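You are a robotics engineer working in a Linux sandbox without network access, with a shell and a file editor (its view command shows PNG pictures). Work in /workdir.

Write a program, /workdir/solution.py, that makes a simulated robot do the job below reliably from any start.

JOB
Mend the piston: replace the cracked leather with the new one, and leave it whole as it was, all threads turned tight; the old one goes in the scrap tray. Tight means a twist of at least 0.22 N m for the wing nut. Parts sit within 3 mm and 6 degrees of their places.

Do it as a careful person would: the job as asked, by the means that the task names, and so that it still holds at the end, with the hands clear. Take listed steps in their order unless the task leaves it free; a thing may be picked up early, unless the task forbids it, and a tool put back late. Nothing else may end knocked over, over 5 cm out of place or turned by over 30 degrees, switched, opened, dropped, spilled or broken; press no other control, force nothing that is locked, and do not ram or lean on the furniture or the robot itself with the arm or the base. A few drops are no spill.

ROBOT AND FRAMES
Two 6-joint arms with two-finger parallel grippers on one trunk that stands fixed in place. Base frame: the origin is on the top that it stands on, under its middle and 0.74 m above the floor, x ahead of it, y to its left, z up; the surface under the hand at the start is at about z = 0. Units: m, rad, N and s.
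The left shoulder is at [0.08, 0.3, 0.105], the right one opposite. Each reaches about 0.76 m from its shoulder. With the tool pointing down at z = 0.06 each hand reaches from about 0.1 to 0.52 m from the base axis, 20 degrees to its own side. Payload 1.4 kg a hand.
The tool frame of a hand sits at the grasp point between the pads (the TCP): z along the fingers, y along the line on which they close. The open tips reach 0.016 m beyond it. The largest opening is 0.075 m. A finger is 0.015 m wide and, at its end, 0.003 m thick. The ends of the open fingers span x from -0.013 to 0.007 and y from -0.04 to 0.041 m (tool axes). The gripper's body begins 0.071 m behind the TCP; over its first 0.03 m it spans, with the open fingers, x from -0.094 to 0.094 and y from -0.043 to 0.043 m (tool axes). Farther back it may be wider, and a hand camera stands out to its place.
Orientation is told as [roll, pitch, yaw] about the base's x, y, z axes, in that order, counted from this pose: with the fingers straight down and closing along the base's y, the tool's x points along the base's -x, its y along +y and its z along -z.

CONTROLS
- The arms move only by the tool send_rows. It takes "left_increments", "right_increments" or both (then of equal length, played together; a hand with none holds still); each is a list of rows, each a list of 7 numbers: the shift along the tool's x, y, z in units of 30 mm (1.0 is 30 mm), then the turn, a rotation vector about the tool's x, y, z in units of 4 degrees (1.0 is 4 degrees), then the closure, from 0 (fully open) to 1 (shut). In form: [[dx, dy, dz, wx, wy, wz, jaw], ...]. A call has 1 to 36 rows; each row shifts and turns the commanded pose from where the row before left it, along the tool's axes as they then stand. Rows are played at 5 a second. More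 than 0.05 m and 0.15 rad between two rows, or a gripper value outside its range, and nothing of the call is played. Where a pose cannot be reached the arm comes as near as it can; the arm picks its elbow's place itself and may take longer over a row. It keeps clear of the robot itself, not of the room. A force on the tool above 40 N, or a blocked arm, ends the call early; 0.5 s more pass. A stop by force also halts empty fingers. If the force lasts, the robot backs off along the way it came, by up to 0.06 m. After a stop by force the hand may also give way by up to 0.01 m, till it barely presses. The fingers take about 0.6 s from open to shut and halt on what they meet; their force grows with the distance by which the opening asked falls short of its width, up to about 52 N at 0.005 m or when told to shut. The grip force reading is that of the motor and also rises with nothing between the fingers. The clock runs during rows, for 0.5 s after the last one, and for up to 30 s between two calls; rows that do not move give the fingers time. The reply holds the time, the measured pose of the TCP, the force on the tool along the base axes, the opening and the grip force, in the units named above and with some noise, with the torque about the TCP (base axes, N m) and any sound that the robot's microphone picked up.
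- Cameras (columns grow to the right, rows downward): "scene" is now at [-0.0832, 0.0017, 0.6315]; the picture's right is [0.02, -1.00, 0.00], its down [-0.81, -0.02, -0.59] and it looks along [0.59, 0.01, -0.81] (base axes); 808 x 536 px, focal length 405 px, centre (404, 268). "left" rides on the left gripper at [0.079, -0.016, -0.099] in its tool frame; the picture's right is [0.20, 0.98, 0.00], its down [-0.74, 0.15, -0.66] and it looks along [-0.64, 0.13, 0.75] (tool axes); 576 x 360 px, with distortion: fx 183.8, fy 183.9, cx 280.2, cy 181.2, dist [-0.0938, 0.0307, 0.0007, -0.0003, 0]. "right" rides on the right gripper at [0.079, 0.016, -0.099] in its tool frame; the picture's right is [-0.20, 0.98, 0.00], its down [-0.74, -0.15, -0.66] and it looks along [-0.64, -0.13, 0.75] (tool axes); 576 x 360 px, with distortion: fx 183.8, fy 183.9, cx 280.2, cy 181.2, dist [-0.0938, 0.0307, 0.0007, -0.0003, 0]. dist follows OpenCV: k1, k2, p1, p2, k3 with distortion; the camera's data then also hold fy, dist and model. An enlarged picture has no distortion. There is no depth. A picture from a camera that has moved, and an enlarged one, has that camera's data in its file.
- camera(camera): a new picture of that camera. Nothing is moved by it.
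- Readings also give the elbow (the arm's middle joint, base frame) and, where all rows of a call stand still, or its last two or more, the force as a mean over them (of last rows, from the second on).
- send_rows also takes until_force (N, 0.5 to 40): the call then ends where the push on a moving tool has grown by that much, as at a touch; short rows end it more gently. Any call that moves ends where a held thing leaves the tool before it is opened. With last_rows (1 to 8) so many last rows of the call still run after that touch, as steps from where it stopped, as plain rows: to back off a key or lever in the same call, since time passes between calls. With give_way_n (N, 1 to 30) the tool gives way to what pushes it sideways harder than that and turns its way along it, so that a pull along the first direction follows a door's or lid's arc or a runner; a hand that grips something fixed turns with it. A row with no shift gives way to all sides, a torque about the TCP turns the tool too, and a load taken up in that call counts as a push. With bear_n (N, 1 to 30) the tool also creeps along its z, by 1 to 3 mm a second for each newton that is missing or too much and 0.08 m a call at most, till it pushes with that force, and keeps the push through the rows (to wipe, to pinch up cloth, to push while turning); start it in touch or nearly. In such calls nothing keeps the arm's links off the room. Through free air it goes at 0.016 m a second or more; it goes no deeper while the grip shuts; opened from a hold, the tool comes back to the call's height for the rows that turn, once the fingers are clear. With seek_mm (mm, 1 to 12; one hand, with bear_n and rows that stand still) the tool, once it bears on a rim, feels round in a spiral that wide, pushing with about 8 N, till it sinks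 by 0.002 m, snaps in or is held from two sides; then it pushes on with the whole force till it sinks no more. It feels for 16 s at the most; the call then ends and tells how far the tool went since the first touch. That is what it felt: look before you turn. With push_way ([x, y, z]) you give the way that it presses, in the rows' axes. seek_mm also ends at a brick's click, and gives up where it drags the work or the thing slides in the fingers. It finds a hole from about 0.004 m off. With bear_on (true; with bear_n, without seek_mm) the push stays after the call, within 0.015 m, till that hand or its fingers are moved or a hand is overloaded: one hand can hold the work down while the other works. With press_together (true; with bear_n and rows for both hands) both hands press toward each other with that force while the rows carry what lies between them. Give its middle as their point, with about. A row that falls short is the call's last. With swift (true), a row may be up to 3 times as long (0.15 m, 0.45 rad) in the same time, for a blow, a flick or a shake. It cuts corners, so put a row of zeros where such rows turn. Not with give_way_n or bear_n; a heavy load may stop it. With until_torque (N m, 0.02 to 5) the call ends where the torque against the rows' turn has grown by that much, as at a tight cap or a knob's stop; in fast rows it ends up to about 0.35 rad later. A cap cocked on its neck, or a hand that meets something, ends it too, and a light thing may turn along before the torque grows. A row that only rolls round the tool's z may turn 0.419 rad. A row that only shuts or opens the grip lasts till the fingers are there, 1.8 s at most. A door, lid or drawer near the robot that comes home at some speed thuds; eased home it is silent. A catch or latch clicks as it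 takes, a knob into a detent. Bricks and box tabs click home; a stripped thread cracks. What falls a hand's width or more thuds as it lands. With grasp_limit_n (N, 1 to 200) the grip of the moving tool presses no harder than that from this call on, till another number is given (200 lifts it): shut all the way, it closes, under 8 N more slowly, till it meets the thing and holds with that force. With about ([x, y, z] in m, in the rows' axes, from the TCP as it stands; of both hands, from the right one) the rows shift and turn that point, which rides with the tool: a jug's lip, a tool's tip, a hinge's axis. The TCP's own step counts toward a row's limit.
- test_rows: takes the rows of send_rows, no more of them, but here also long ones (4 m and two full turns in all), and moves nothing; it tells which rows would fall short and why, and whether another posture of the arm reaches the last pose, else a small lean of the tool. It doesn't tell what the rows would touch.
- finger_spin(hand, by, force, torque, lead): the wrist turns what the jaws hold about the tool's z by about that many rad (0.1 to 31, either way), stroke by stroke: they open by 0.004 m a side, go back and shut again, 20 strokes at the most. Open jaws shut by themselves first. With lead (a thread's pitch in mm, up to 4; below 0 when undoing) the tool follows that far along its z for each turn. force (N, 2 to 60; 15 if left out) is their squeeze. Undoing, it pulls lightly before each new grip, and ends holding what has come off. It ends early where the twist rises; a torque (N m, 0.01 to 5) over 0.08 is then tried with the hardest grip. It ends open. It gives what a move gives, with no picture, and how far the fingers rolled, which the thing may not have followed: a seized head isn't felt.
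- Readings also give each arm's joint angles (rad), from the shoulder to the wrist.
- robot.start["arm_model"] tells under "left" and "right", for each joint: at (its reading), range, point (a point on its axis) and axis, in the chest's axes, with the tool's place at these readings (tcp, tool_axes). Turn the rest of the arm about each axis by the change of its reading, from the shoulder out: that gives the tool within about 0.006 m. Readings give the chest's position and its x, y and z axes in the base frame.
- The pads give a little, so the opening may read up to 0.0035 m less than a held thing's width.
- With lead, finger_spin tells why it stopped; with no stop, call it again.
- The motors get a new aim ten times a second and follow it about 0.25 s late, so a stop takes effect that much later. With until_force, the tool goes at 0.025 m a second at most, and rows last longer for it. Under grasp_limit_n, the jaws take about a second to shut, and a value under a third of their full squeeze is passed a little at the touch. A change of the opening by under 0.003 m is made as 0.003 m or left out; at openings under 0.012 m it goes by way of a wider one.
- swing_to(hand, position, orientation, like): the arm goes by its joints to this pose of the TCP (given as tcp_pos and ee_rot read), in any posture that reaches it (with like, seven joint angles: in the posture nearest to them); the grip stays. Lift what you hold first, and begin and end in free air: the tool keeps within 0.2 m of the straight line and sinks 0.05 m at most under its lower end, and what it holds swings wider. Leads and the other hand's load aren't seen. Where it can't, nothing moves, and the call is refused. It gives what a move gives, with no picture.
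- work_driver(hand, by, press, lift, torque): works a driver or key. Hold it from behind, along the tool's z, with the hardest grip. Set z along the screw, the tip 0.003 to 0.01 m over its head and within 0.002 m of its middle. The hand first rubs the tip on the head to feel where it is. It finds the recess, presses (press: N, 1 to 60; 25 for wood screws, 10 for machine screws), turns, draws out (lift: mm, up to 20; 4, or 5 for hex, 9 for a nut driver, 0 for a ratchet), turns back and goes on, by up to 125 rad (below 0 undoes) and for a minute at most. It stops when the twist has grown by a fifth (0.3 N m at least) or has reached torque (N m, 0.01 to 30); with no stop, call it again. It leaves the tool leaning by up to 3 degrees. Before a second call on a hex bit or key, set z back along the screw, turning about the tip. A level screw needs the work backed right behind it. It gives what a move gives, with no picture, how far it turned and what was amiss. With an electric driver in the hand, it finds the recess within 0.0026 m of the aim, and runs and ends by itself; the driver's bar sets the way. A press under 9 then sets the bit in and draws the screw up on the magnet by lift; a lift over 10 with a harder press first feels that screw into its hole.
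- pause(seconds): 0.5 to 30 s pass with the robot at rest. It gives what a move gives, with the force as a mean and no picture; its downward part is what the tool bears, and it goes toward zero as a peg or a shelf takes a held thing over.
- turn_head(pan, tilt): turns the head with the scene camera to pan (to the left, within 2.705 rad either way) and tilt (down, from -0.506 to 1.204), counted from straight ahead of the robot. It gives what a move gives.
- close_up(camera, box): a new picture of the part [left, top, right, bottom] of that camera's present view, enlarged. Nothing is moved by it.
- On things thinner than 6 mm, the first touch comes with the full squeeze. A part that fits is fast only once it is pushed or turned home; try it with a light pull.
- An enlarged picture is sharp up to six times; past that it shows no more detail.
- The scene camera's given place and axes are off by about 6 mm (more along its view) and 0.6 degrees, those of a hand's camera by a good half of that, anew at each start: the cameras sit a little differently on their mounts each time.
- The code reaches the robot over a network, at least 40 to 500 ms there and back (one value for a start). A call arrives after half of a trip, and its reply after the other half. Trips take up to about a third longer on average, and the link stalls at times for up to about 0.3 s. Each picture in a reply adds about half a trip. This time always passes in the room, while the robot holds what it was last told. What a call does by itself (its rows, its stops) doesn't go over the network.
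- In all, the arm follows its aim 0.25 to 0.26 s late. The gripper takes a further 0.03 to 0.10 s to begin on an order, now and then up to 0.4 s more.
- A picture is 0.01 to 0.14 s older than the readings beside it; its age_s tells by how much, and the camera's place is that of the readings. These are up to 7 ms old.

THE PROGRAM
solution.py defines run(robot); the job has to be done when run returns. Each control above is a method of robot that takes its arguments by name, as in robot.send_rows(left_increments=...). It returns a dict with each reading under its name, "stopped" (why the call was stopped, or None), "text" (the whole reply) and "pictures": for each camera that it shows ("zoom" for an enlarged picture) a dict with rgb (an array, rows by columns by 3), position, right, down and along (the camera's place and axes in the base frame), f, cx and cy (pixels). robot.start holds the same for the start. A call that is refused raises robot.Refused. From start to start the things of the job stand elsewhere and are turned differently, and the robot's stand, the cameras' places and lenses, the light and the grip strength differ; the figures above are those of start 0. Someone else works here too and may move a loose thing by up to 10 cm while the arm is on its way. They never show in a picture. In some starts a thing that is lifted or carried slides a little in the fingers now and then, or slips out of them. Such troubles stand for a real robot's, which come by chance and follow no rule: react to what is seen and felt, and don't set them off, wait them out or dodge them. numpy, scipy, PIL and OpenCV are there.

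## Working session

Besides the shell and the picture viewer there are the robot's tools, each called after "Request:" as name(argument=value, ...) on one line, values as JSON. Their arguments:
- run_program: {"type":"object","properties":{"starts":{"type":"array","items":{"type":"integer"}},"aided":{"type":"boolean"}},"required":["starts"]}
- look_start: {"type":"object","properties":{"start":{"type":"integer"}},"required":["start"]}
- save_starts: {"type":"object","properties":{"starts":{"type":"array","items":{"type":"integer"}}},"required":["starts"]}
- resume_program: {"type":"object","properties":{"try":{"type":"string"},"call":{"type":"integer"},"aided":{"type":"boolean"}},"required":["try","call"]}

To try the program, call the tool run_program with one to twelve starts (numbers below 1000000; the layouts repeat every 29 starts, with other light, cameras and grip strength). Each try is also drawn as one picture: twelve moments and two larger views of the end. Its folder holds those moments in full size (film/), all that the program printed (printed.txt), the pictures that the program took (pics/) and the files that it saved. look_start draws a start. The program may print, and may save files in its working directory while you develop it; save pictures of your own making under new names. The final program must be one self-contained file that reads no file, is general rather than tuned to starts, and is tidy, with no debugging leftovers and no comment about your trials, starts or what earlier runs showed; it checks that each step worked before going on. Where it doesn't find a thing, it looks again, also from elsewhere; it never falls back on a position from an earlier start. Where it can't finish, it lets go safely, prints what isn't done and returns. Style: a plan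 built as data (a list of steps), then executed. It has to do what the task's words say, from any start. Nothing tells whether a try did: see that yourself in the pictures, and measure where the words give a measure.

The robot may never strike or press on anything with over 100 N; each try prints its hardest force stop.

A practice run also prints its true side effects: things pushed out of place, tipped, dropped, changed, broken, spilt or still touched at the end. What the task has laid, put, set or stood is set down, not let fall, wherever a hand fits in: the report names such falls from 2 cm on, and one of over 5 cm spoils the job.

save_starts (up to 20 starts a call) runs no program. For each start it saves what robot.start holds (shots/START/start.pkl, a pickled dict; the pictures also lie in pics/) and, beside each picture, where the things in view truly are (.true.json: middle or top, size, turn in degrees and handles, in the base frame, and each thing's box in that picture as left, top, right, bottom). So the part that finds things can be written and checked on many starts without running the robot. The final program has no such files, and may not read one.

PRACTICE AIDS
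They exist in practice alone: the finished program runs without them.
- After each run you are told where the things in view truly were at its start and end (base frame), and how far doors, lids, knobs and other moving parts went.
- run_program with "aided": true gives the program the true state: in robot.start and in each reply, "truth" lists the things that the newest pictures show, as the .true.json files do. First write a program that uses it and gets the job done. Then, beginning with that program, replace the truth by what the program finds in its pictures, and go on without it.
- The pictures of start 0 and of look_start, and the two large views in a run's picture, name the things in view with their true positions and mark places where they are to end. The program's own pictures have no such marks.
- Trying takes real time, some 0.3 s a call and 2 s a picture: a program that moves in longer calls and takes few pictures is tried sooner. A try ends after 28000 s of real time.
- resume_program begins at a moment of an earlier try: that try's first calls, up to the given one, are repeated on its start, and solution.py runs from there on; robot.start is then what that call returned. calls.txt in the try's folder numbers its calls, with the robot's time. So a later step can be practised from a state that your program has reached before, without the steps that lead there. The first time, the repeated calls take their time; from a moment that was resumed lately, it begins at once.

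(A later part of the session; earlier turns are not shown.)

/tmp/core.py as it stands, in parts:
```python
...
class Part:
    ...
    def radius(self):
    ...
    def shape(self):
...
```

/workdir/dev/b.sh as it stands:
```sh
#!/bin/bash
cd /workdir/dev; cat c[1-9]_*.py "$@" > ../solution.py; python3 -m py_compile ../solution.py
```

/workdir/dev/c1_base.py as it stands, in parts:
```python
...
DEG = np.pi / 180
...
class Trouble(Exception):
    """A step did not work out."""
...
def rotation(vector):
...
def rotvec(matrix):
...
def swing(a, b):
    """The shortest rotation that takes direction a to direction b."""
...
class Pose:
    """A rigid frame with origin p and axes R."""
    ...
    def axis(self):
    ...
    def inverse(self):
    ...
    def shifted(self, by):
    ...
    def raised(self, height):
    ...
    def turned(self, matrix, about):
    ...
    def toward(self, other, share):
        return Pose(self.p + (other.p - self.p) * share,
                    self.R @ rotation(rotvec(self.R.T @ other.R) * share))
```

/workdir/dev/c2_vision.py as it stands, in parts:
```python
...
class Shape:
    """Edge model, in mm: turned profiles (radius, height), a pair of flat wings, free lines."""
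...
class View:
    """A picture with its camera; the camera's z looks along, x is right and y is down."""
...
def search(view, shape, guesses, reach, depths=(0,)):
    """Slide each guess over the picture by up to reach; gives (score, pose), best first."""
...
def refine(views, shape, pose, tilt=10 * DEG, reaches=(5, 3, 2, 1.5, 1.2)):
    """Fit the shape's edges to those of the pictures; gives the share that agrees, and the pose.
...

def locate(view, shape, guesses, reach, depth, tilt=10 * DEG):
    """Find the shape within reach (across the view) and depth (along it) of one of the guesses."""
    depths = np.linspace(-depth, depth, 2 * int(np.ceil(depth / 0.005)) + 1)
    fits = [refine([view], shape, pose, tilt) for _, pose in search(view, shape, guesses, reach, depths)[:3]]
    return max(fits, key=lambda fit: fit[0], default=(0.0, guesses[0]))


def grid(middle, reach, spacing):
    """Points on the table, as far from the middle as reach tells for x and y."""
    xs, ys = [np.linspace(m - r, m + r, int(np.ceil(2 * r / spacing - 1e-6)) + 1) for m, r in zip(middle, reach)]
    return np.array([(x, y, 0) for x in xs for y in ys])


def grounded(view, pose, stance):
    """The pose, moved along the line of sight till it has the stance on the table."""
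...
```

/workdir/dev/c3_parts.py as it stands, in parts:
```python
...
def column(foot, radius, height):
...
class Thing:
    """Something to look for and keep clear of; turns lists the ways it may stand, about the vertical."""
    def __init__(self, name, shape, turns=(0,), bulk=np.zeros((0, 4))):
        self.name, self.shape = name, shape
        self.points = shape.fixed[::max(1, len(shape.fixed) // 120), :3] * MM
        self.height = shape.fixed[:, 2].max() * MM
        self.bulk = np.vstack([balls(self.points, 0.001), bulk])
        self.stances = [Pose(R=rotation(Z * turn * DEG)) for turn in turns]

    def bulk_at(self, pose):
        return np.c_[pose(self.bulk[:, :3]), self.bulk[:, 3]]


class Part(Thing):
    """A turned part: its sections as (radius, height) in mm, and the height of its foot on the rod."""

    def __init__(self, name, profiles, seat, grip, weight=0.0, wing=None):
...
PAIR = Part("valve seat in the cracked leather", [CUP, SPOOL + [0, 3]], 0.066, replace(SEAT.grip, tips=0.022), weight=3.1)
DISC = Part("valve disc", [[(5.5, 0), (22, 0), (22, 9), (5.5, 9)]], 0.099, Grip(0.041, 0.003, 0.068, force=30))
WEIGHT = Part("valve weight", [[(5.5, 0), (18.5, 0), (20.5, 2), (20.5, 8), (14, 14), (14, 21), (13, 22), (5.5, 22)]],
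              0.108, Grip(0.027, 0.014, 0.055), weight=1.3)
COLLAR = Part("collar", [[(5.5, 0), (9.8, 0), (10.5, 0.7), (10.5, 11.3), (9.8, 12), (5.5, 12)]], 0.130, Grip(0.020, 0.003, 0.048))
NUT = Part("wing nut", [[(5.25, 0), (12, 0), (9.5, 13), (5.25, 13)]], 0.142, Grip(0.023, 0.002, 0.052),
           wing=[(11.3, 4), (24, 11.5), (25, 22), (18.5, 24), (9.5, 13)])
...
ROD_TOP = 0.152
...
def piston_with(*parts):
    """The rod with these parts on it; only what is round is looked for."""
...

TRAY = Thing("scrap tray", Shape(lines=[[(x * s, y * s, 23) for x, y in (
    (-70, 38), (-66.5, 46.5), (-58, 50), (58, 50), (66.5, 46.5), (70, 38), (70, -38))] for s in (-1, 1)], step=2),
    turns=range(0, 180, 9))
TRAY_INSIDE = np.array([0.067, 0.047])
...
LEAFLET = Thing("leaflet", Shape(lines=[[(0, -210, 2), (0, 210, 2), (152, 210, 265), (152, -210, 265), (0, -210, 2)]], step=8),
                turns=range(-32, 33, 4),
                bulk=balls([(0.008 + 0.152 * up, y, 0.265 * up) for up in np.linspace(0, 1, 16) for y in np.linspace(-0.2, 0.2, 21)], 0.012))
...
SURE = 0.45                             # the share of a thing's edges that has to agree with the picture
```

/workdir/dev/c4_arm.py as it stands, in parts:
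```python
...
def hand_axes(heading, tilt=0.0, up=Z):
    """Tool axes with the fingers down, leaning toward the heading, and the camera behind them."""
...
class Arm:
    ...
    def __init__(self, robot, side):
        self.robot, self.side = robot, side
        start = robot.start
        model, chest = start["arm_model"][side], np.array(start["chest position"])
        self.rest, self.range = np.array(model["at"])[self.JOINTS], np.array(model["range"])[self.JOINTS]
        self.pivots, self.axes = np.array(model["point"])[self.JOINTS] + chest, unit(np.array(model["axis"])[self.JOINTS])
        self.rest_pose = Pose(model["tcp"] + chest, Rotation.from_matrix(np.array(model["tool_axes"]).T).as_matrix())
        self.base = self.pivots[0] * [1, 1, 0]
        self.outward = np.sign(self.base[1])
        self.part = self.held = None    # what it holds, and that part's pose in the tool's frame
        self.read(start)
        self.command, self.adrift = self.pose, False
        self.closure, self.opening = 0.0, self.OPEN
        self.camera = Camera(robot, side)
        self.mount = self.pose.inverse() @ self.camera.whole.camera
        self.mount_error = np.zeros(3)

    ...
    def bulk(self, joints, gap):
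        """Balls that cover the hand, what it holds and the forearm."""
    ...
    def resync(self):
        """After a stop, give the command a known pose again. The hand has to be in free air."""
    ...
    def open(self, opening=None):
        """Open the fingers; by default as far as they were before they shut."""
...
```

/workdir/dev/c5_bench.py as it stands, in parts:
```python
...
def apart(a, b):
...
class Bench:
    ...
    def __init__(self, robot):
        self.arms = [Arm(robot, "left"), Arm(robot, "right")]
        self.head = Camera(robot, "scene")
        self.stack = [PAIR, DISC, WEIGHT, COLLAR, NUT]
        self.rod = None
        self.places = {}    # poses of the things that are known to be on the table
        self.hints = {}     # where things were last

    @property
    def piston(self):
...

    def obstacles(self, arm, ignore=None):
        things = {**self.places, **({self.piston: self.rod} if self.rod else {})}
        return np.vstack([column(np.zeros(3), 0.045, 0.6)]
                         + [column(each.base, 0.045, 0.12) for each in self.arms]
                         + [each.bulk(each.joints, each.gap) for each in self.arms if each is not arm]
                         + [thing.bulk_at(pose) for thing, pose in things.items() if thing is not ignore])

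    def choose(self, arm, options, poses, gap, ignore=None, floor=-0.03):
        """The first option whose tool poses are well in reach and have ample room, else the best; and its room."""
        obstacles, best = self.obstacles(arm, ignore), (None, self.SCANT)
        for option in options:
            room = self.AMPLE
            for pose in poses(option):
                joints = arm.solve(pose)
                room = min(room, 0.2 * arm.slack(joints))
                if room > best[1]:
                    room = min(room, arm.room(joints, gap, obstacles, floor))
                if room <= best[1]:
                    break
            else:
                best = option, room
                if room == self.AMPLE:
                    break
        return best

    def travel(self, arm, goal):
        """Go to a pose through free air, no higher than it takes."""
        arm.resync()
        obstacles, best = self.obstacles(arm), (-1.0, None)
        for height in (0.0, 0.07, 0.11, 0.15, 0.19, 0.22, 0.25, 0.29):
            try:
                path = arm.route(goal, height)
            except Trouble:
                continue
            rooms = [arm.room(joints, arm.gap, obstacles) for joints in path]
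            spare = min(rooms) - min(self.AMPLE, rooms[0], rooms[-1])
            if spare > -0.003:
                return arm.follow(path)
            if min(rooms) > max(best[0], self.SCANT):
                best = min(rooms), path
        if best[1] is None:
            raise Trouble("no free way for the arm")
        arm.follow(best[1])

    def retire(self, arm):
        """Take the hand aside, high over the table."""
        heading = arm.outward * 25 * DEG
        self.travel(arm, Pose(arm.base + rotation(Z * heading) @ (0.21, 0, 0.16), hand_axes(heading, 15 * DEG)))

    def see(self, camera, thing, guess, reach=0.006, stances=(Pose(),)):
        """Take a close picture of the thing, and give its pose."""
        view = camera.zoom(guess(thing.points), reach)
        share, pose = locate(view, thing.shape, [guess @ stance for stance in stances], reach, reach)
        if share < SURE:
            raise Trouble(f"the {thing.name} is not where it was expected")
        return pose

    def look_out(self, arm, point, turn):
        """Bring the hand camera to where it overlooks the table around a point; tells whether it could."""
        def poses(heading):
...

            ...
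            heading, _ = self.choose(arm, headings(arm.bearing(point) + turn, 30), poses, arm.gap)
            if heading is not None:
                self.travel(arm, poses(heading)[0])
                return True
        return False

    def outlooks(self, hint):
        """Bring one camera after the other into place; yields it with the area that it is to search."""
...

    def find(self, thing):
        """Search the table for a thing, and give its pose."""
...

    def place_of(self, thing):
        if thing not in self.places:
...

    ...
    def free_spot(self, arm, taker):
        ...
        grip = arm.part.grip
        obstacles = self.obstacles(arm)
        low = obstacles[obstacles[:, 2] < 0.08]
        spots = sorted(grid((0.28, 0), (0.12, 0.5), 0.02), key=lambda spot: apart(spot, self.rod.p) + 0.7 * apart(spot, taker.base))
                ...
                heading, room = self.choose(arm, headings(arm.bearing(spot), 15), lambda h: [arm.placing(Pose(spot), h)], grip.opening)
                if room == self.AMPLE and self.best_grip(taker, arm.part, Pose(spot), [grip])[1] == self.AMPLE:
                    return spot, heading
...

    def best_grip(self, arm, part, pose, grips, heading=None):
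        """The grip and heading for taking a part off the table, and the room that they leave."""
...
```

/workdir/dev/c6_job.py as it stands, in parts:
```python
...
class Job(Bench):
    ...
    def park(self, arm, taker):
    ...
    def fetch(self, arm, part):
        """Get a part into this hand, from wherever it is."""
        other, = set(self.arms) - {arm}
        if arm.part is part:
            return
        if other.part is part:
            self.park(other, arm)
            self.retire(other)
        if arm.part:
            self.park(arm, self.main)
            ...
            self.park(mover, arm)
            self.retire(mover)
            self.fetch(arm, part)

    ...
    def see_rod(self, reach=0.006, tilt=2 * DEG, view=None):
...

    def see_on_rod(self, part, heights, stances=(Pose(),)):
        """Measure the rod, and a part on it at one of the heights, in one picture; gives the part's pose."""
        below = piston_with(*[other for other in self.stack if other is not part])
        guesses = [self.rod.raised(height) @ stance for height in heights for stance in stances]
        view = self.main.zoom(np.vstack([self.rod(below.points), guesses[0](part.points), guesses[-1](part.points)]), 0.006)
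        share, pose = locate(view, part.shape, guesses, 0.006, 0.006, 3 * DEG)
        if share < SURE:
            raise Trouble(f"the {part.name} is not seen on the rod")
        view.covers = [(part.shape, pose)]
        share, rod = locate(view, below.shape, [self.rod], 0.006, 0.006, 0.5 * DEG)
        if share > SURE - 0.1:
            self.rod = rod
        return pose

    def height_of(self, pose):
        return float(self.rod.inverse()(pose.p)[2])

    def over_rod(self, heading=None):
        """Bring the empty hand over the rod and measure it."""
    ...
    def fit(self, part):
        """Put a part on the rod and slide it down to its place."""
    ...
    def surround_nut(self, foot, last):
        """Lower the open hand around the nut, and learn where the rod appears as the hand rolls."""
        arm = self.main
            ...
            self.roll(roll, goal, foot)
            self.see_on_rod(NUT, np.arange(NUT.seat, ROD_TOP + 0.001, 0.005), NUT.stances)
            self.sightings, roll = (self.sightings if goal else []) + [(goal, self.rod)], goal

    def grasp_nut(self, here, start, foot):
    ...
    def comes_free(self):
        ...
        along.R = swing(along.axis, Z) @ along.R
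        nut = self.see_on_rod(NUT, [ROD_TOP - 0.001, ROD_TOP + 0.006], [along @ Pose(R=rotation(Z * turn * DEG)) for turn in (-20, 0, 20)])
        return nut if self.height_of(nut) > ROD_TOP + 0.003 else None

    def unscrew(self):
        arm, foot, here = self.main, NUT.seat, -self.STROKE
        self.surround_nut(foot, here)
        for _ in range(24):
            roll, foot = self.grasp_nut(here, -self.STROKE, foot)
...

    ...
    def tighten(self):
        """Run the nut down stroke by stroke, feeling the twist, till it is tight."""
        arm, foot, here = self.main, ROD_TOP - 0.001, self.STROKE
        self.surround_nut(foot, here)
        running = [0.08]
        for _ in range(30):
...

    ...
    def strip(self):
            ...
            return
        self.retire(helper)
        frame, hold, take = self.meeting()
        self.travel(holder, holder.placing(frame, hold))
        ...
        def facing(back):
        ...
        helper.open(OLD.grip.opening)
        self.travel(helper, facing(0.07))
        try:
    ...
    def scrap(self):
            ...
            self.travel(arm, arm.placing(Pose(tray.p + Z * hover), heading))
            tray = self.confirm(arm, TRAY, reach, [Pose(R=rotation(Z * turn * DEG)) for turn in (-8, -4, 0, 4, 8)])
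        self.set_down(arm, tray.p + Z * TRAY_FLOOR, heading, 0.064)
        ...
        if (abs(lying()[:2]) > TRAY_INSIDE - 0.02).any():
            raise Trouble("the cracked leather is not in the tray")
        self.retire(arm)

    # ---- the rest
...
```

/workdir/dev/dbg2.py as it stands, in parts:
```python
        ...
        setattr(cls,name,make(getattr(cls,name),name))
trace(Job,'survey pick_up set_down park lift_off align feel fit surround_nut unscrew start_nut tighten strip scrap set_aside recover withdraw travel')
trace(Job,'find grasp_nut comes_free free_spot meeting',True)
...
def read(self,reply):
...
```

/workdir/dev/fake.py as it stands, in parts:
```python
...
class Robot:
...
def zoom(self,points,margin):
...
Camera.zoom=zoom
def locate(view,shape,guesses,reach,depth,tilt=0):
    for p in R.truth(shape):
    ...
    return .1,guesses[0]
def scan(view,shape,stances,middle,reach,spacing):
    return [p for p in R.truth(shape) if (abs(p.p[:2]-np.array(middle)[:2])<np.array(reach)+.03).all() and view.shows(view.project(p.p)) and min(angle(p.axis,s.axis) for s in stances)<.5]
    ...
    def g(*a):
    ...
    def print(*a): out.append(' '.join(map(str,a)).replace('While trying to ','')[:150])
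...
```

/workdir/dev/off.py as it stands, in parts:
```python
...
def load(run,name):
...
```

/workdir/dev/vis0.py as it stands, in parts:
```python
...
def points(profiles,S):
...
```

```bash
cd /workdir/runs/024_start36; wc -l log.txt; grep -v "mv " log.txt | cut -c1-130 | head -110; cd /workdir/dev; python3 ov.py 024_start36 4 400 8-23
```

```text
319 log.txt
 > survey t=0/0
  > find piston t=0/10
     see 001 rod7 0.85 at [289.3 150.8 148. ] d [-3.3 -1.3  3.9] ax [-0.2 -0.4]
  < find P[286 150   0]
  > travel left P[250 389 160] t=0/22
    see 002 fingers 0.83 at [245.1 389.9 161.8] d [ 4.4  3.1 -2.2] ax [0. 0.]
  > travel right P[ 250 -389  160] t=18/25
    see 003 fingers 0.82 at [ 250.2 -390.1  158.5] d [ 0.1 -1.9  1.8] ax [ 0. -0.]
  > find scrap tray t=22/28
     see 005 tray 0.88 at [317.6 -56.  -34.8] d [-3.5  0.3 -1.7] ax [0.5 0.2]
     see 006 tray 0.76 at [532.9  66.8 -19.8] d [-0.4  0.2  0.1] ax [ 1.1 -0.1]
  < find P[510  65   3]
  > find new leather t=22/49
     see 008 new 0.87 at [189.4 123.3  -5.6] d [-0.8 -0.3  2. ] ax [-0.3 -0.7]
  < find P[187 122   0]
 > set_aside wing nut t=22/53
  > lift_off wing nut t=22/53
   > unscrew t=22/53
    > surround_nut 0.142 -1.571 t=22/53
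     > travel left P[283 152 213] t=38/54
       see 009 rod7 0.87 at [292.8 142.4 158.2] d [ 7.1 -8.   6. ] ax [-2.2  0.2]
       see 010 nut 0.83 at [291.8 142.4 143.8] d [-1.6  0.1 -4.4] ax [ 0.  -0.1]
       see 010 rod6 0.87 at [291.  142.6 154.5] d [-2.   0.3 -3.6] ax [ 0.1 -0.1]
       see 011 nut 0.66 at [290.3 147.2 145. ] d [-1.   4.6  0.5] ax [ 0.3 -0.2]
       see 011 rod6 0.87 at [290.  147.4 154.7] d [-1.   4.8  0.3] ax [ 0.3 -0.3]
       see 012 nut 0.71 at [287.7 140.  147.1] d [-2.6 -7.5  2.5] ax [ 0.1 -0.9]
       see 012 rod6 0.41 at [288.  141.6 156.3] d [-2.  -5.8  1.7] ax [0.3 0.1]
    > grasp_nut -1.571 -1.571 0.142 t=62/79
       see 013 nut 0.63 at [287.3 140.4 147.5] d [-0.9 -1.3  1.2] ax [ 0.7 -1.4]
       see 013 rod6 0.80 at [287.1 139.5 156.7] d [-0.9 -2.2  0.5] ax [-0.5  0.5]
       shut gap 22.8 34.9
    < grasp_nut (-1.094,0.1428)
    > grasp_nut 1.571 -1.571 0.1428 t=79/104
       see 014 nut 0.77 at [287.5 139.4 147.9] d [0.1 0.  0.4] ax [0.1 0.3]
       see 014 rod6 0.81 at [287.1 139.1 156.7] d [ 0.  -0.4  0. ] ax [-0.1  0.1]
       shut gap 22.8 35.2
    < grasp_nut (-1.448,0.1432)
    > grasp_nut 1.571 -1.571 0.1432 t=98/128
       see 015 nut 0.60 at [287.6 139.4 148.8] d [0.2 0.4 0.9] ax [-0.5 -0.7]
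       see 015 rod6 0.79 at [287.1 139.  157. ] d [ 0.  -0.1  0.2] ax [-0.   0.1]
       shut gap 22.8 34.7
    < grasp_nut (-1.49,0.1439)
    > grasp_nut 1.571 -1.571 0.1439 t=118/151
       see 016 nut 0.81 at [287.9 139.1 149.2] d [0.5 0.2 0.3] ax [-1.1  0.3]
       see 016 rod6 0.82 at [287.3 139.  156.9] d [ 0.2  0.1 -0.1] ax [-0.  0.]
       shut gap 22.8 34.9
    < grasp_nut (-1.698,0.1443)
    > grasp_nut 1.571 -1.571 0.1443 t=138/174
       see 017 nut 0.60 at [288.  140.1 151. ] d [0.5 1.1 1.9] ax [-0.7 -1.6]
       see 017 rod6 0.79 at [287.3 139.  157.1] d [-0.  -0.   0.2] ax [0. 0.]
       shut gap 22.8 35.9
    < grasp_nut (-1.484,0.1459)
    > grasp_nut 1.571 -1.571 0.1459 t=158/193
       see 018 nut 0.79 at [287.5 138.9 150.5] d [-0.1 -0.1 -0.5] ax [-0.5  0.2]
       see 018 rod6 0.81 at [287.1 139.  156.8] d [-0.2 -0.1 -0.2] ax [ 0. -0.]
       shut gap 22.8 35.4
    < grasp_nut (-1.708,0.1456)
    > grasp_nut 1.571 -1.571 0.1456 t=178/213
       see 019 nut 0.58 at [287.9 140.  152.1] d [0.6 1.1 1.6] ax [-1.  -1.3]
       see 019 rod6 0.80 at [287.3 139.2 157. ] d [0.2 0.2 0.1] ax [-0. -0.]
       shut gap 22.8 35.5
    < grasp_nut (-1.468,0.1471)
    > grasp_nut 1.571 -1.571 0.1471 t=197/233
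       see 020 nut 0.81 at [287.5 138.7 152.1] d [-0.  -0.4 -0. ] ax [-0.9  0.3]
       see 020 rod6 0.80 at [287.2 138.8 157. ] d [-0.2 -0.4  0. ] ax [ 0. -0.]
       shut gap 22.8 35.6
    < grasp_nut (-1.712,0.1471)
    > grasp_nut 1.571 -1.571 0.1471 t=218/255
       see 021 nut 0.60 at [287.8 139.6 153.7] d [0.5 0.9 1.7] ax [-1.3 -1.2]
       see 021 rod6 0.80 at [287.2 138.9 157.2] d [0.1 0.1 0.2] ax [-0.  0.]
       shut gap 22.8 34.8
    < grasp_nut (-1.472,0.1485)
    > comes_free t=236/274
       see 022 nut 0.50 at [288.2 145.2 154.2] d [ 4.4  4.6 -1.9] ax [ 0.8 -2.5]
       see 022 rod6 0.47 at [288.7 147.2 153.8] d [ 1.4  8.3 -3.3] ax [-0.   0.1]
    < comes_free None
    > grasp_nut 1.571 -1.571 0.1485 t=240/282
       see 023 nut 0.44 at [288.9 143.9 159.1] d [ 0.3 -3.4  8.7] ax [0.7 2.1]
 !!! While trying to unscrew the wing nut and set it aside: the wing nut is not seen on the rod.
 > recover t=246/288
 > set_aside wing nut t=250/290
  > lift_off wing nut t=250/290
   > unscrew t=250/290
    > surround_nut 0.142 -1.571 t=250/290
     > travel left P[284 150 214] t=251/291
       see 024 rod7 0.74 at [293.5 143.4 158.6] d [ 5.  -3.9  4.5] ax [ 0.1 -0.5]
       see 025 nut 0.86 at [290.8 142.3 151.1] d [-3.  -1.   2.6] ax [-0.1 -0.5]
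       see 025 rod6 0.88 at [290.7 142.3 154.7] d [-3.  -1.  -3.8] ax [ 0.  -0.2]
       see 026 nut 0.84 at [290.5 147.7 151.6] d [-0.3  5.3  6.9] ax [ 0.2 -0.9]
       see 026 rod6 0.87 at [290.4 147.6 155.1] d [-0.3  5.3  0.3] ax [ 0.3 -0.2]
       see 027 nut 0.80 at [287.3 139.2 153.5] d [-3.2 -8.4  8.5] ax [-0.4  1.1]
       see 027 rod6 0.45 at [289.1 143.8 157.7] d [-1.2 -3.8  2.7] ax [0.2 0.2]
    > grasp_nut -1.571 -1.571 0.142 t=274/315
       see 028 nut 0.80 at [288.2 140.7 153.9] d [-1.  -3.1  6.2] ax [-0.3  0.8]
       see 028 rod6 0.81 at [288.  140.3 156.9] d [-1.1 -3.4 -0.8] ax [-0.5  0.5]
       shut gap 22.8 35.0
    < grasp_nut (-1.731,0.149)
    > comes_free t=290/332
       see 029 nut 0.82 at [289.5 148.  151.9] d [ 5.5  5.6 -3.9] ax [ 0.4 -1.4]
       see 029 rod6 0.86 at [289.5 148.  154.7] d [ 1.4  7.7 -2.1] ax [ 0.5 -0.6]
    < comes_free None
    > grasp_nut 1.571 -1.571 0.149 t=295/339
       see 030 nut 0.39 at [289.1 143.8 143.2] d [-0.7 -4.3 -8.6] ax [1.1 2.4]
 !!! While trying to unscrew the wing nut and set it aside: the wing nut is not seen on the rod.
 > recover t=301/344
 > set_aside wing nut t=304/346
  > lift_off wing nut t=304/346
   > unscrew t=304/346
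    > surround_nut 0.142 -1.571 t=304/346
     > travel left P[285 150 215] t=306/347
```

View /tmp/m.png

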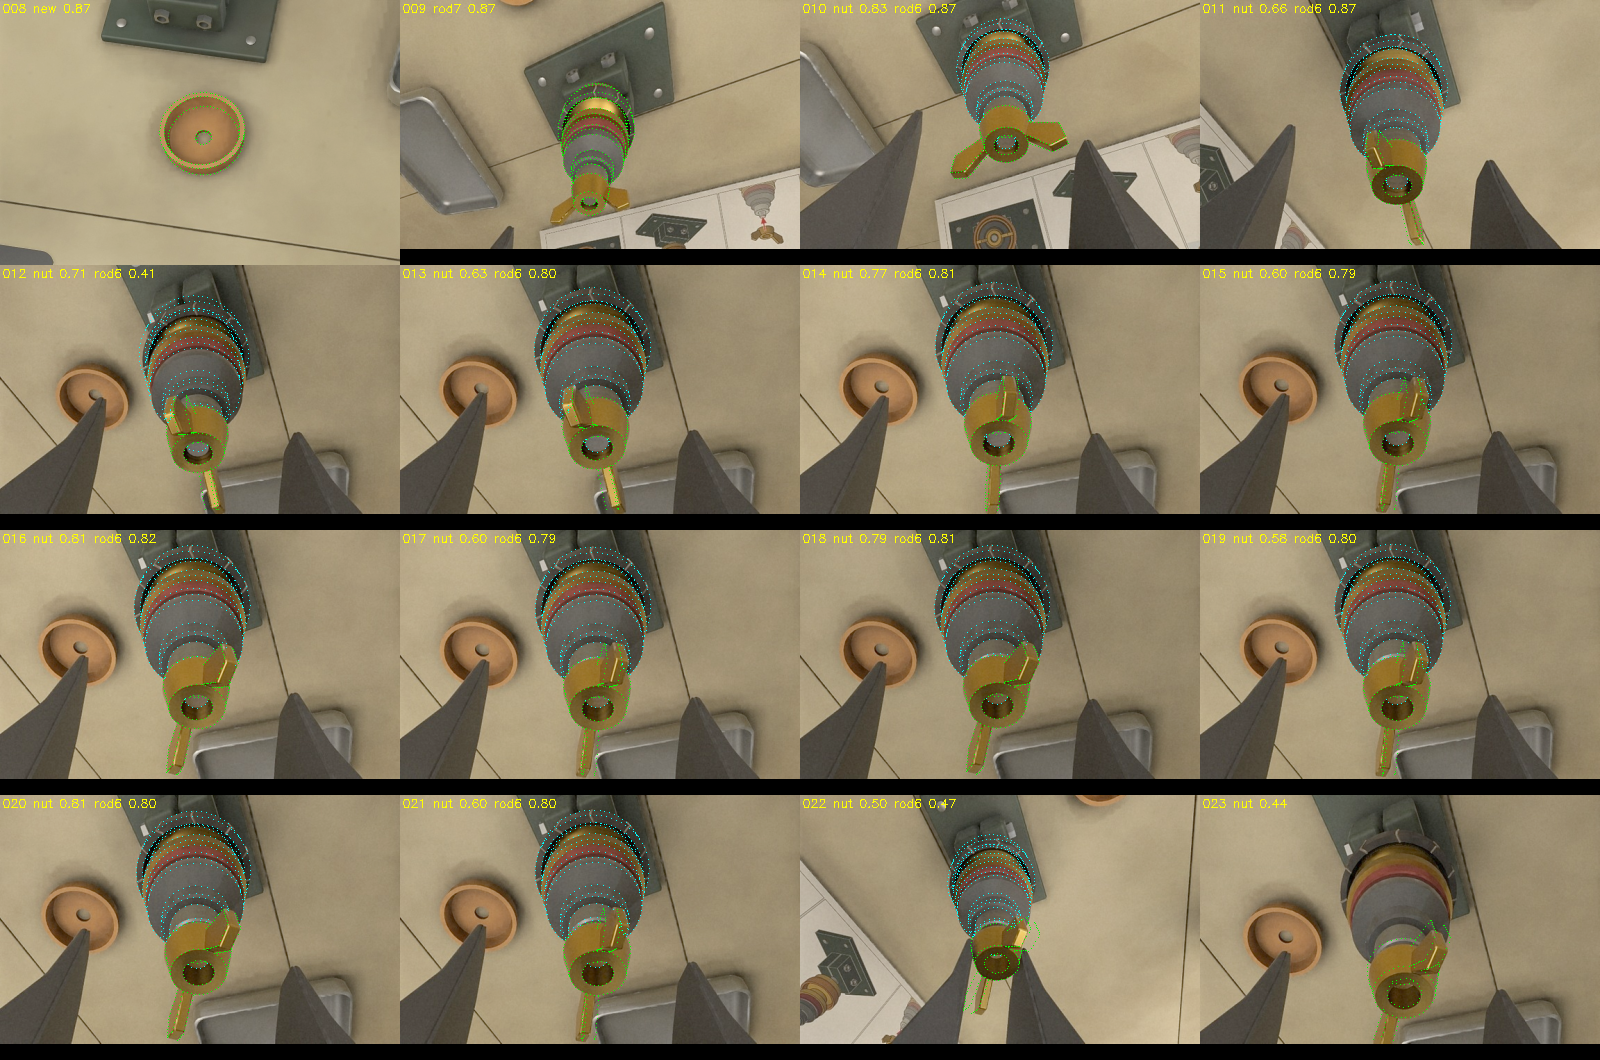

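```bash
cd /workdir/dev; python3 - <<'E'
import cv2,pickle,numpy as np,glob
ims=[]
for d,n in (('024_start36','005'),('024_start31','005')):
    im=cv2.imread(f'/workdir/runs/{d}/{n}.jpg'); S=pickle.load(open(f'/workdir/runs/{d}/shots.pkl','rb'))[n]
    for u in S['fits'][0][4].astype(float): im[int(u[1]+.5),int(u[0]+.5)]=(0,255,0)
    ims.append(im)
cv2.imwrite('/tmp/m.png',np.hstack(ims))
E
grep -l tray /workdir/runs/0[12]*/log.txt 2>/dev/null; ls /workdir/runs/019_start0 /workdir/runs/020_start0 | grep -i tray | head
```

```text
/workdir/runs/024_start31/log.txt
/workdir/runs/024_start36/log.txt
```

View /tmp/m.png

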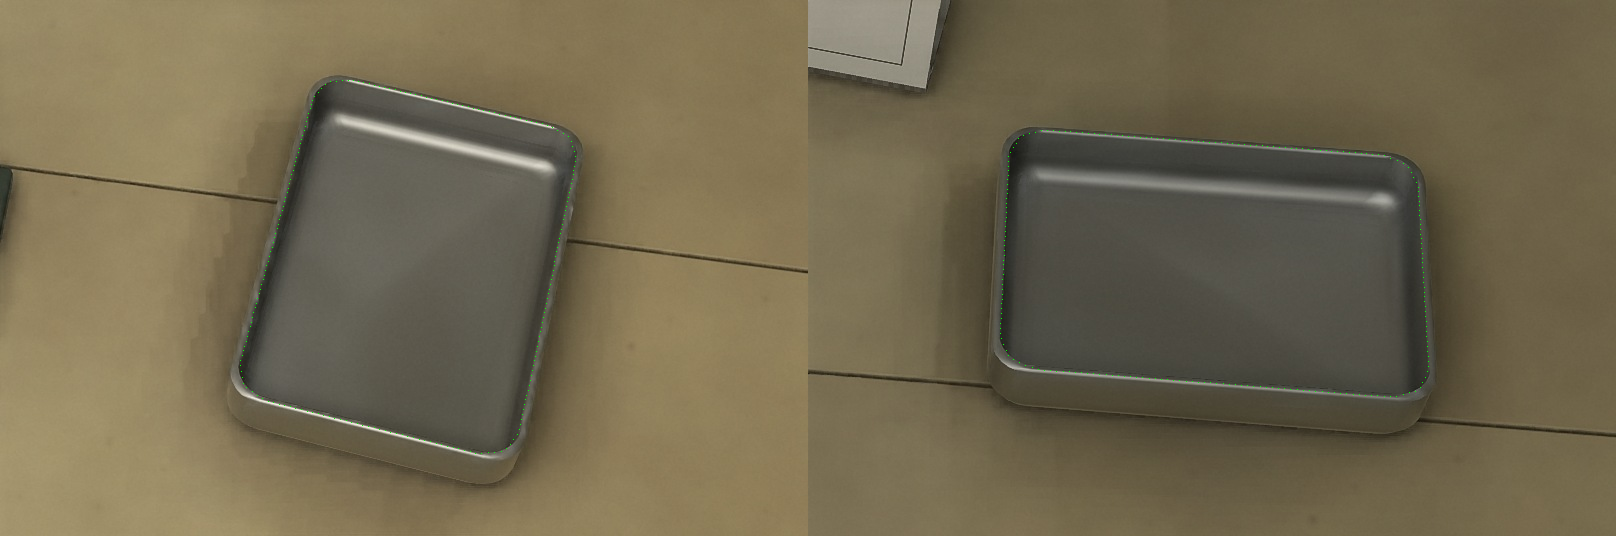

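```bash
cd /workdir/dev; cat > ed.py <<'E'
import sys
def sub(f,a,b,n=1):
    s=open('/workdir/dev/'+f).read(); assert s.count(a)>=1,(f,a[:60]); assert n==0 or s.count(a)==n,(f,s.count(a),a[:60]); open('/workdir/dev/'+f,'w').write(s.replace(a,b))
def cut(f,a,b,new):
    s=open('/workdir/dev/'+f).read(); i=s.index(a); j=s.index(b,i+1) if b else len(s); open('/workdir/dev/'+f,'w').write(s[:i]+new+s[j:])
E
git init -q . 2>/dev/null; git add c?_*.py dbg2.py fake.py >/dev/null 2>&1; git -c user.name=a -c user.email=a@b commit -qm base
python3 - <<'E'
from ed import *
sub('c3_parts.py','''TRAY = Thing("scrap tray", Shape(lines=[[(x * s, y * s, 23) for x, y in (
    (-70, 38), (-66.5, 46.5), (-58, 50), (58, 50), (66.5, 46.5), (70, 38), (70, -38))] for s in (-1, 1)], step=2),
    turns=range(0, 180, 9))''','''def rim(radius, height):
    """The outline of the tray, with corners of this radius."""
    corners = [(x + radius * np.cos(t), y + radius * np.sin(t), height)
               for k, (x, y) in enumerate([(58, 38), (-58, 38), (-58, -38), (58, -38)])
               for t in np.linspace(k, k + 1, 4) * np.pi / 2]
    return corners + corners[:1]


TRAY = Thing("scrap tray", Shape(lines=[rim(9.3, 23.5), rim(12, 23)], step=2.5), turns=range(0, 180, 9))''')
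cut('c2_vision.py','def locate(','def grid(','''def locate(view, shape, guesses, reach, depth, tilt=10 * DEG):
    """Find the shape within reach (across the view) and depth (along it) of one of the guesses."""
    def best_of(found):
        return max([refine([view], shape, pose, tilt) for _, pose in found[:3]], key=lambda fit: fit[0], default=(0.0, guesses[0]))

    share, pose = best_of(search(view, shape, guesses, reach, np.linspace(-depth, depth, 2 * int(np.ceil(depth / 0.005)) + 1)))
    if len(guesses) > 1 and not shape.round:
        pose = pose.turned(swing(pose.axis, guesses[0].axis), pose.p)
        return best_of(search(view, shape, [pose @ spun(turn) for turn in range(-9, 10, 2)], 0.003, (-0.003, 0, 0.003)))
    return share, pose


''')
sub('c1_base.py','''                    self.R @ rotation(rotvec(self.R.T @ other.R) * share))
''','''                    self.R @ rotation(rotvec(self.R.T @ other.R) * share))


def spun(degrees):
    return Pose(R=rotation(Z * degrees * DEG))
''')
sub('c3_parts.py','self.stances = [Pose(R=rotation(Z * turn * DEG)) for turn in turns]','self.stances = [spun(turn) for turn in turns]')
E
cat >> off.py <<'E'
def shot(run,n):
    d=sorted(glob.glob('/workdir/runs/*'+run))[-1]; m=pickle.load(open(d+'/shots.pkl','rb'))['%03d'%n]; m['rgb']=cv2.imread(d+'/%03d.jpg'%n)[...,::-1].copy(); v=View(m); v.fits=[(f[0],f[1],Pose(f[2],f[3])) for f in m['fits']]; return v
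E
cat > /tmp/t.py <<'E'
exec(open('/workdir/dev/off.py').read())
import time
for r,n in (('024_start36',5),('024_start31',5),('024_start36',6)):
    v=shot(r,n); g=v.fits[0][2]; g=grounded(v,g,Pose(R=swing(g.axis,Z)@g.R))
    q,p=locate(v,TRAY.shape,[g@spun(t) for t in (-4,0,4)],.012,.03); print(q,p.p*1e3,p.axis)
ims=[]
for n in range(10,24):
    v=shot('024_start36',n); t0=time.time(); g=[f for f in shot('024_start36',n-1).fits if f[0][:3]=='rod'][0][2]
    below=piston_with(PAIR,DISC,WEIGHT,COLLAR); q,rod=locate(v,below.shape,[g],.012,.012,1*DEG)
    q2,p=locate(v,NUT.shape,[rod.raised(h)@s for h in (.142,.147,.152) for s in NUT.stances],.003,0,3*DEG)
    print(n,'%.2f %.2f'%(q,q2),rod([0,0,.152])*1e3,rod.inverse()(p.p)*1e3,'%.0f'%(np.arctan2(p.R[1,0],p.R[0,0])/DEG),'%.1fs'%(time.time()-t0))
E
python3 /tmp/t.py
```

```text
0.8006293335717849 [296.02 -52.78  -3.02] [ 0.01 -0.    1.  ]
0.8087642993566326 [ 371.43 -106.25    1.19] [0.01 0.   1.  ]
0.4131947230886329 [522.55  66.9   -9.53] [-0.   -0.02  1.  ]
10 0.75 0.85 [291.05 142.61 154.4 ] [  0.36  -0.18 141.35] 90 1.0s
11 0.76 0.86 [290.06 147.38 154.73] [  0.04   0.01 142.03] 90 1.1s
12 0.73 0.79 [287.27 139.22 156.33] [ -0.01   0.42 142.4 ] 89 1.0s
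13 0.70 0.80 [287.08 139.56 156.8 ] [ -0.03   0.41 142.35] 89 1.1s
14 0.70 0.80 [287.09 139.1  156.8 ] [  0.17   0.4  142.99] 63 1.0s
15 0.69 0.81 [287.12 138.99 156.95] [  0.13   0.18 143.57] 54 0.9s
16 0.69 0.80 [287.3  139.02 156.77] [  0.34   0.32 144.52] 48 1.0s
17 0.69 0.81 [287.36 139.07 157.08] [  0.1    0.05 144.93] 55 1.0s
18 0.68 0.80 [287.11 139.   156.84] [  0.04  -0.07 145.55] 47 1.0s
19 0.71 0.83 [287.35 139.24 156.97] [  0.14   0.18 146.62] 55 1.0s
20 0.69 0.80 [287.12 138.79 156.92] [  0.18  -0.04 147.07] 47 1.0s
21 0.72 0.81 [287.27 138.96 157.24] [  0.17   0.16 148.08] 55 0.8s
22 0.78 0.86 [289.46 147.99 154.54] [ -0.31  -0.09 148.6 ] 47 0.6s
23 0.71 0.79 [287.33 138.98 156.95] [  0.23   0.22 148.86] 47 0.7sbash: git: command not found
```

```bash
cd /workdir/dev; mkdir -p bak/a && cp c?_*.py bak/a/; python3 - <<'E'
from ed import *
sub('c2_vision.py','''        pose = pose.turned(swing(pose.axis, guesses[0].axis), pose.p)
''','''        pose = pose.turned(swing(pose.axis, max((guess.axis for guess in guesses), key=pose.axis.dot)), pose.p)
''')
sub('c4_arm.py','''        self.command, self.adrift = self.pose, False
        self.closure''','''        self.command, self.adrift, self.aside = self.pose, False, False
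        self.closure''')
sub('c5_bench.py','ignore=None, floor=-0.03','ignore=None, floor=-0.06')
sub('c5_bench.py','''    def obstacles(self, arm, ignore=None):''','''    def other(self, arm):
        return self.arms[arm is self.arms[0]]

    def obstacles(self, arm, ignore=None):''')
sub('c5_bench.py','''        return np.vstack([column(np.zeros(3), 0.045, 0.6)]
                         + [column(each.base, 0.045, 0.12) for each in self.arms]
                         + [each.bulk(each.joints, each.gap) for each in self.arms if each is not arm]
''','''        other = self.other(arm)
        return np.vstack([column(np.zeros(3), 0.045, 0.6), column(arm.base, 0.045, 0.12), column(other.base, 0.045, 0.12)]
                         + [other.bulk(other.joints, other.gap)] * (other.aside or self.together)
''')
sub('c5_bench.py','''        self.hints = {}     # where things were last
''','''        self.hints = {}     # where things were last
        self.together = False   # whether both hands are at work; else one steps aside for the other
''')
sub('c5_bench.py','''    def travel(self, arm, goal):
        """Go to a pose through free air, no higher than it takes."""
        arm.resync()
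''','''    def travel(self, arm, goal):
        """Go to a pose through free air, no higher than it takes."""
        if not self.together:
            self.retire(self.other(arm))
        arm.aside = False
        arm.resync()
''')
E
echo
```

```text
(no output)
```

```bash
cd /workdir/dev; cp bak/a/c5_bench.py .; python3 - <<'E'
from ed import *
f='c5_bench.py'
sub(f,'ignore=None, floor=-0.03','ignore=None, floor=-0.06')
cut(f,'    def obstacles(self, arm, ignore=None):','    def choose','''    def other(self, arm):
        return self.arms[arm is self.arms[0]]

    def obstacles(self, ignore=None):
        things = {**self.places, **({self.piston: self.rod} if self.rod else {})}
        return np.vstack([column(np.zeros(3), 0.045, 0.6)] + [column(arm.base, 0.045, 0.12) for arm in self.arms]
                         + [thing.bulk_at(pose) for thing, pose in things.items() if thing is not ignore])

''')
sub(f,'obstacles, best = self.obstacles(arm, ignore), (None','obstacles, best = self.obstacles(ignore), (None')
sub(f,'''    def travel(self, arm, goal):
        """Go to a pose through free air, no higher than it takes."""
        arm.resync()
        obstacles, best = self.obstacles(arm), (-1.0, None)
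''','''    def go(self, arm, goal):
        """Go to a pose through free air, no higher than it takes."""
        arm.resync()
        arm.aside, other = False, self.other(arm)
        obstacles, best = np.vstack([self.obstacles(), other.bulk(other.joints, other.gap)]), (-1.0, None)
''')
cut(f,'    def retire(','    def see(','''    def retire(self, arm):
        """Take the hand aside, high over the table."""
        if not arm.aside:
            heading = arm.outward * 25 * DEG
            self.go(arm, Pose(arm.base + rotation(Z * heading) @ (0.21, 0, 0.16), hand_axes(heading, 15 * DEG)))
            arm.aside = True

    def travel(self, arm, goal):
        """Go to a pose, once the other hand has made way."""
        self.retire(self.other(arm))
        self.go(arm, goal)

''')
sub(f,'''            if heading is not None:
                self.travel(arm, poses(heading)[0])
                return True
''','''            if heading is not None:
                with suppress(Trouble):
                    self.travel(arm, poses(heading)[0])
                    return True
''')
cut(f,'    def find(','    def place_of','''    def may_stand(self, thing, pose, view):
        """Whether a thing that seems to be there is on the table, and not another thing or a picture of one."""
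        eye, foot = view.camera.p, grounded(view, pose, Pose()).p
        if LEAFLET in self.places and cdist(np.linspace(eye, foot, 100), self.places[LEAFLET](LEAFLET.bulk[:, :3])).min() < 0.017:
            return False
        if thing is TRAY and self.rod and apart(foot, self.rod.p) < 0.07:
            return False
        return abs(thing.lift(pose)) < 0.045 and all(apart(pose.p, other.p) > 0.025 for known, other in self.places.items() if known is not TRAY)

    def find(self, thing):
        """Search the table for a thing, and give its pose."""
        for camera, middle, reach, spacing in self.outlooks(self.hints.get(thing)):
            view, fits = camera.zoom(grid(middle, reach, spacing), 0.03), []
            guesses = scan(view, thing.shape, thing.stances, middle, reach, spacing)
            for guess in [guess for guess in guesses if self.may_stand(thing, guess, view)][:3]:
                share, pose = locate(camera.zoom(guess(thing.points), 0.012), thing.shape, [guess], 0.012, 0.02)
                if share > SURE + 0.1 and self.may_stand(thing, pose, view):
                    fits.append((share, pose))
            if fits:
                pose = max(fits, key=lambda fit: fit[0])[1]
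                return grounded(view, pose, pose.shifted(-Z * thing.lift(pose))) if camera is self.head else pose
        raise Trouble(f"the {thing.name} is nowhere to be seen")

''')
sub('c3_parts.py','''        return np.c_[pose(self.bulk[:, :3]), self.bulk[:, 3]]
''','''        return np.c_[pose(self.bulk[:, :3]), self.bulk[:, 3]]

    def lift(self, pose):
        """How far the thing at this pose floats over the table."""
        return float(pose(self.points)[:, 2].min() - self.points[:, 2].min())
''')
sub(f,'''        obstacles = self.obstacles(arm)
        low =''','''        obstacles = self.obstacles()
        low =''')
sub(f,'''                if room == self.AMPLE and self.best_grip(taker, arm.part, Pose(spot), [grip])[1] == self.AMPLE:''',
'''                if room > 0.3 * clear and self.best_grip(taker, arm.part, Pose(spot), [grip])[1] > 0.3 * clear:''')
f='c6_job.py'
cut(f,'    def see_on_rod(','    def height_of','''    def see_on_rod(self, part, heights, stances=(Pose(),)):
        """Measure the rod, and a part on it at one of the heights, in one picture; gives the part's pose."""
        def guesses():
            return [self.rod.raised(height) @ stance for height in heights for stance in stances]

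        below = piston_with(*[other for other in self.stack if other is not part])
        view = self.main.zoom(np.vstack([self.rod(below.points)] + [guess(part.points) for guess in guesses()]), 0.01)
        self.see_rod(0.012, 1 * DEG, view)
        share, pose = locate(view, part.shape, guesses(), 0.004, 0.003 * part.shape.round, 3 * DEG)
        if share < SURE:
            raise Trouble(f"the {part.name} is not seen on the rod")
        view.covers = [(part.shape, pose)]
        share, rod = refine([view], below.shape, self.rod, 0.5 * DEG)
        if share > SURE - 0.1:
            self.rod = rod
        return pose

''')
sub(f,'''        other, = set(self.arms) - {arm}
''','''        other = self.other(arm)
''')
sub(f,'''            self.park(other, arm)
            self.retire(other)
''','''            self.park(other, arm)
''')
sub(f,'''            self.retire(mover)
''','')
sub(f,'''        self.retire(helper)
        frame,''','''        frame,''')
sub(f,'self.travel(helper, facing(0.07))','self.go(helper, facing(0.07))')
sub(f,'''            raise Trouble("the cracked leather is not in the tray")
        self.retire(arm)
''','''            raise Trouble("the cracked leather is not in the tray")
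''')
sub(f,'''and learn where the rod appears as the hand rolls."""''','''and learn where the rod appears as the hand rolls; gives the nut's foot."""''')
sub(f,'''            self.see_on_rod(NUT, np.arange(NUT.seat, ROD_TOP + 0.001, 0.005), NUT.stances)
            self.sightings, roll = (self.sightings if goal else []) + [(goal, self.rod)], goal
''','''            foot = self.height_of(self.see_on_rod(NUT, np.arange(NUT.seat, ROD_TOP + 0.001, 0.005), NUT.stances))
            self.sightings, roll = (self.sightings if goal else []) + [(goal, self.rod)], goal
        return foot
''')
sub(f,'''        arm, foot, here = self.main, NUT.seat, -self.STROKE
        self.surround_nut(foot, here)
''','''        arm, here = self.main, -self.STROKE
        foot = self.surround_nut(NUT.seat, here)
''')
sub(f,'''        arm, foot, here = self.main, ROD_TOP - 0.001, self.STROKE
        self.surround_nut(foot, here)
''','''        arm, here = self.main, self.STROKE
        foot = self.surround_nut(ROD_TOP - 0.001, here)
''')
sub(f,'[along @ Pose(R=rotation(Z * turn * DEG)) for turn in (-20, 0, 20)]','[along @ spun(turn) for turn in range(-24, 25, 12)]')
sub(f,'[Pose(R=rotation(Z * turn * DEG)) for turn in (-8, -4, 0, 4, 8)]','[spun(turn) for turn in (-8, 0, 8)]')
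sub('dbg2.py','withdraw travel','withdraw go')
sub('fake.py','def scan(view','def refine(views,shape,pose,tilt=0): return .8,pose\ndef scan(view')
E
(python3 fake.py "range(0,29,2)" > /tmp/f1 2>&1 &  python3 fake.py "range(1,29,2)" > /tmp/f2 2>&1; wait); cat /tmp/f1 /tmp/f2 | cut -c1-250
```

```text
0 OK t 1014 calls 502 pics 155 cpu 10 (0.023, 'piston', 'set the valve weight aside') [] []
2 OK t 1017 calls 507 pics 155 cpu 12 (0.024, 'piston', 'pull the cracked leather off the valve seat') [] []
4 OK t 1017 calls 507 pics 155 cpu 15 (0.024, 'piston', 'take the hands clear') [] []
6 OK t 1023 calls 511 pics 155 cpu 11 (0.023, 'piston', 'set the valve seat aside') [] []
8 OK t 1021 calls 507 pics 155 cpu 12 (0.024, 'piston', 'set the valve seat aside') [] []
10 OK t 1025 calls 507 pics 155 cpu 19 (0.023, 'piston', 'set the valve weight aside') [] []
12 OK t 1021 calls 511 pics 155 cpu 13 (0.023, 'piston', 'set the valve weight aside') [] []
14 OK t 1021 calls 509 pics 155 cpu 13 (0.023, 'piston', 'set the valve seat aside') [] []
16 OK t 1023 calls 511 pics 155 cpu 13 (0.023, 'piston', 'set the valve seat aside') [] []
18 OK t 1029 calls 509 pics 155 cpu 15 (0.024, 'piston', 'take the hands clear') [] []
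20 OK t 1017 calls 507 pics 155 cpu 10 (0.023, 'piston', 'set the valve weight aside') [] []
22 OK t 1028 calls 506 pics 155 cpu 12 (0.024, 'piston', 'take the hands clear') [] []
24 OK t 1017 calls 507 pics 155 cpu 9 (0.023, 'piston', 'set the valve weight aside') [] []
26 OK t 1027 calls 508 pics 155 cpu 10 (0.022, 'piston', 'set the valve disc aside') [] []
28 OK t 1019 calls 505 pics 155 cpu 11 (0.024, 'piston', 'take the hands clear') [] []
1 OK t 1019 calls 509 pics 155 cpu 11 (0.012, 'piston', 'fit the new leather') [] []
3 OK t 1019 calls 507 pics 155 cpu 12 (0.023, 'piston', 'set the valve seat aside') [] []
5 OK t 1099 calls 535 pics 162 cpu 21 (0.019, 'piston', 'put the cracked leather in the scrap tray') [] []
7 OK t 1030 calls 507 pics 155 cpu 16 (0.024, 'piston', 'take the hands clear') [] []
9 OK t 1014 calls 504 pics 155 cpu 16 (0.023, 'piston', 'set the valve weight aside') [] []
11 OK t 1027 calls 514 pics 155 cpu 11 (0.023, 'piston', 'set the valve weight aside') [] []
13 OK t 1018 calls 507 pics 155 cpu 14 (0.023, 'piston', 'set the valve seat aside') [] []
15 OK t 1032 calls 507 pics 155 cpu 16 (0.024, 'piston', 'take the hands clear') [] []
17 OK t 1020 calls 495 pics 151 cpu 14 (0.022, 'piston', 'set the valve seat aside') [] []
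19 OK t 1026 calls 509 pics 155 cpu 12 (0.024, 'piston', 'take the hands clear') [] []
21 OK t 1019 calls 509 pics 155 cpu 9 (0.023, 'piston', 'set the valve weight aside') [] []
23 OK t 1030 calls 505 pics 155 cpu 9 (0.022, 'piston', 'fit the valve disc') [] []
25 OK t 1026 calls 509 pics 155 cpu 9 (0.024, 'piston', 'take the hands clear') [] []
27 OK t 1028 calls 506 pics 155 cpu 9 (0.024, 'piston', 'take the hands clear') [] []
```

```bash
cd /workdir/dev; ./b.sh dbg2.py
```

```text
(no output)
```

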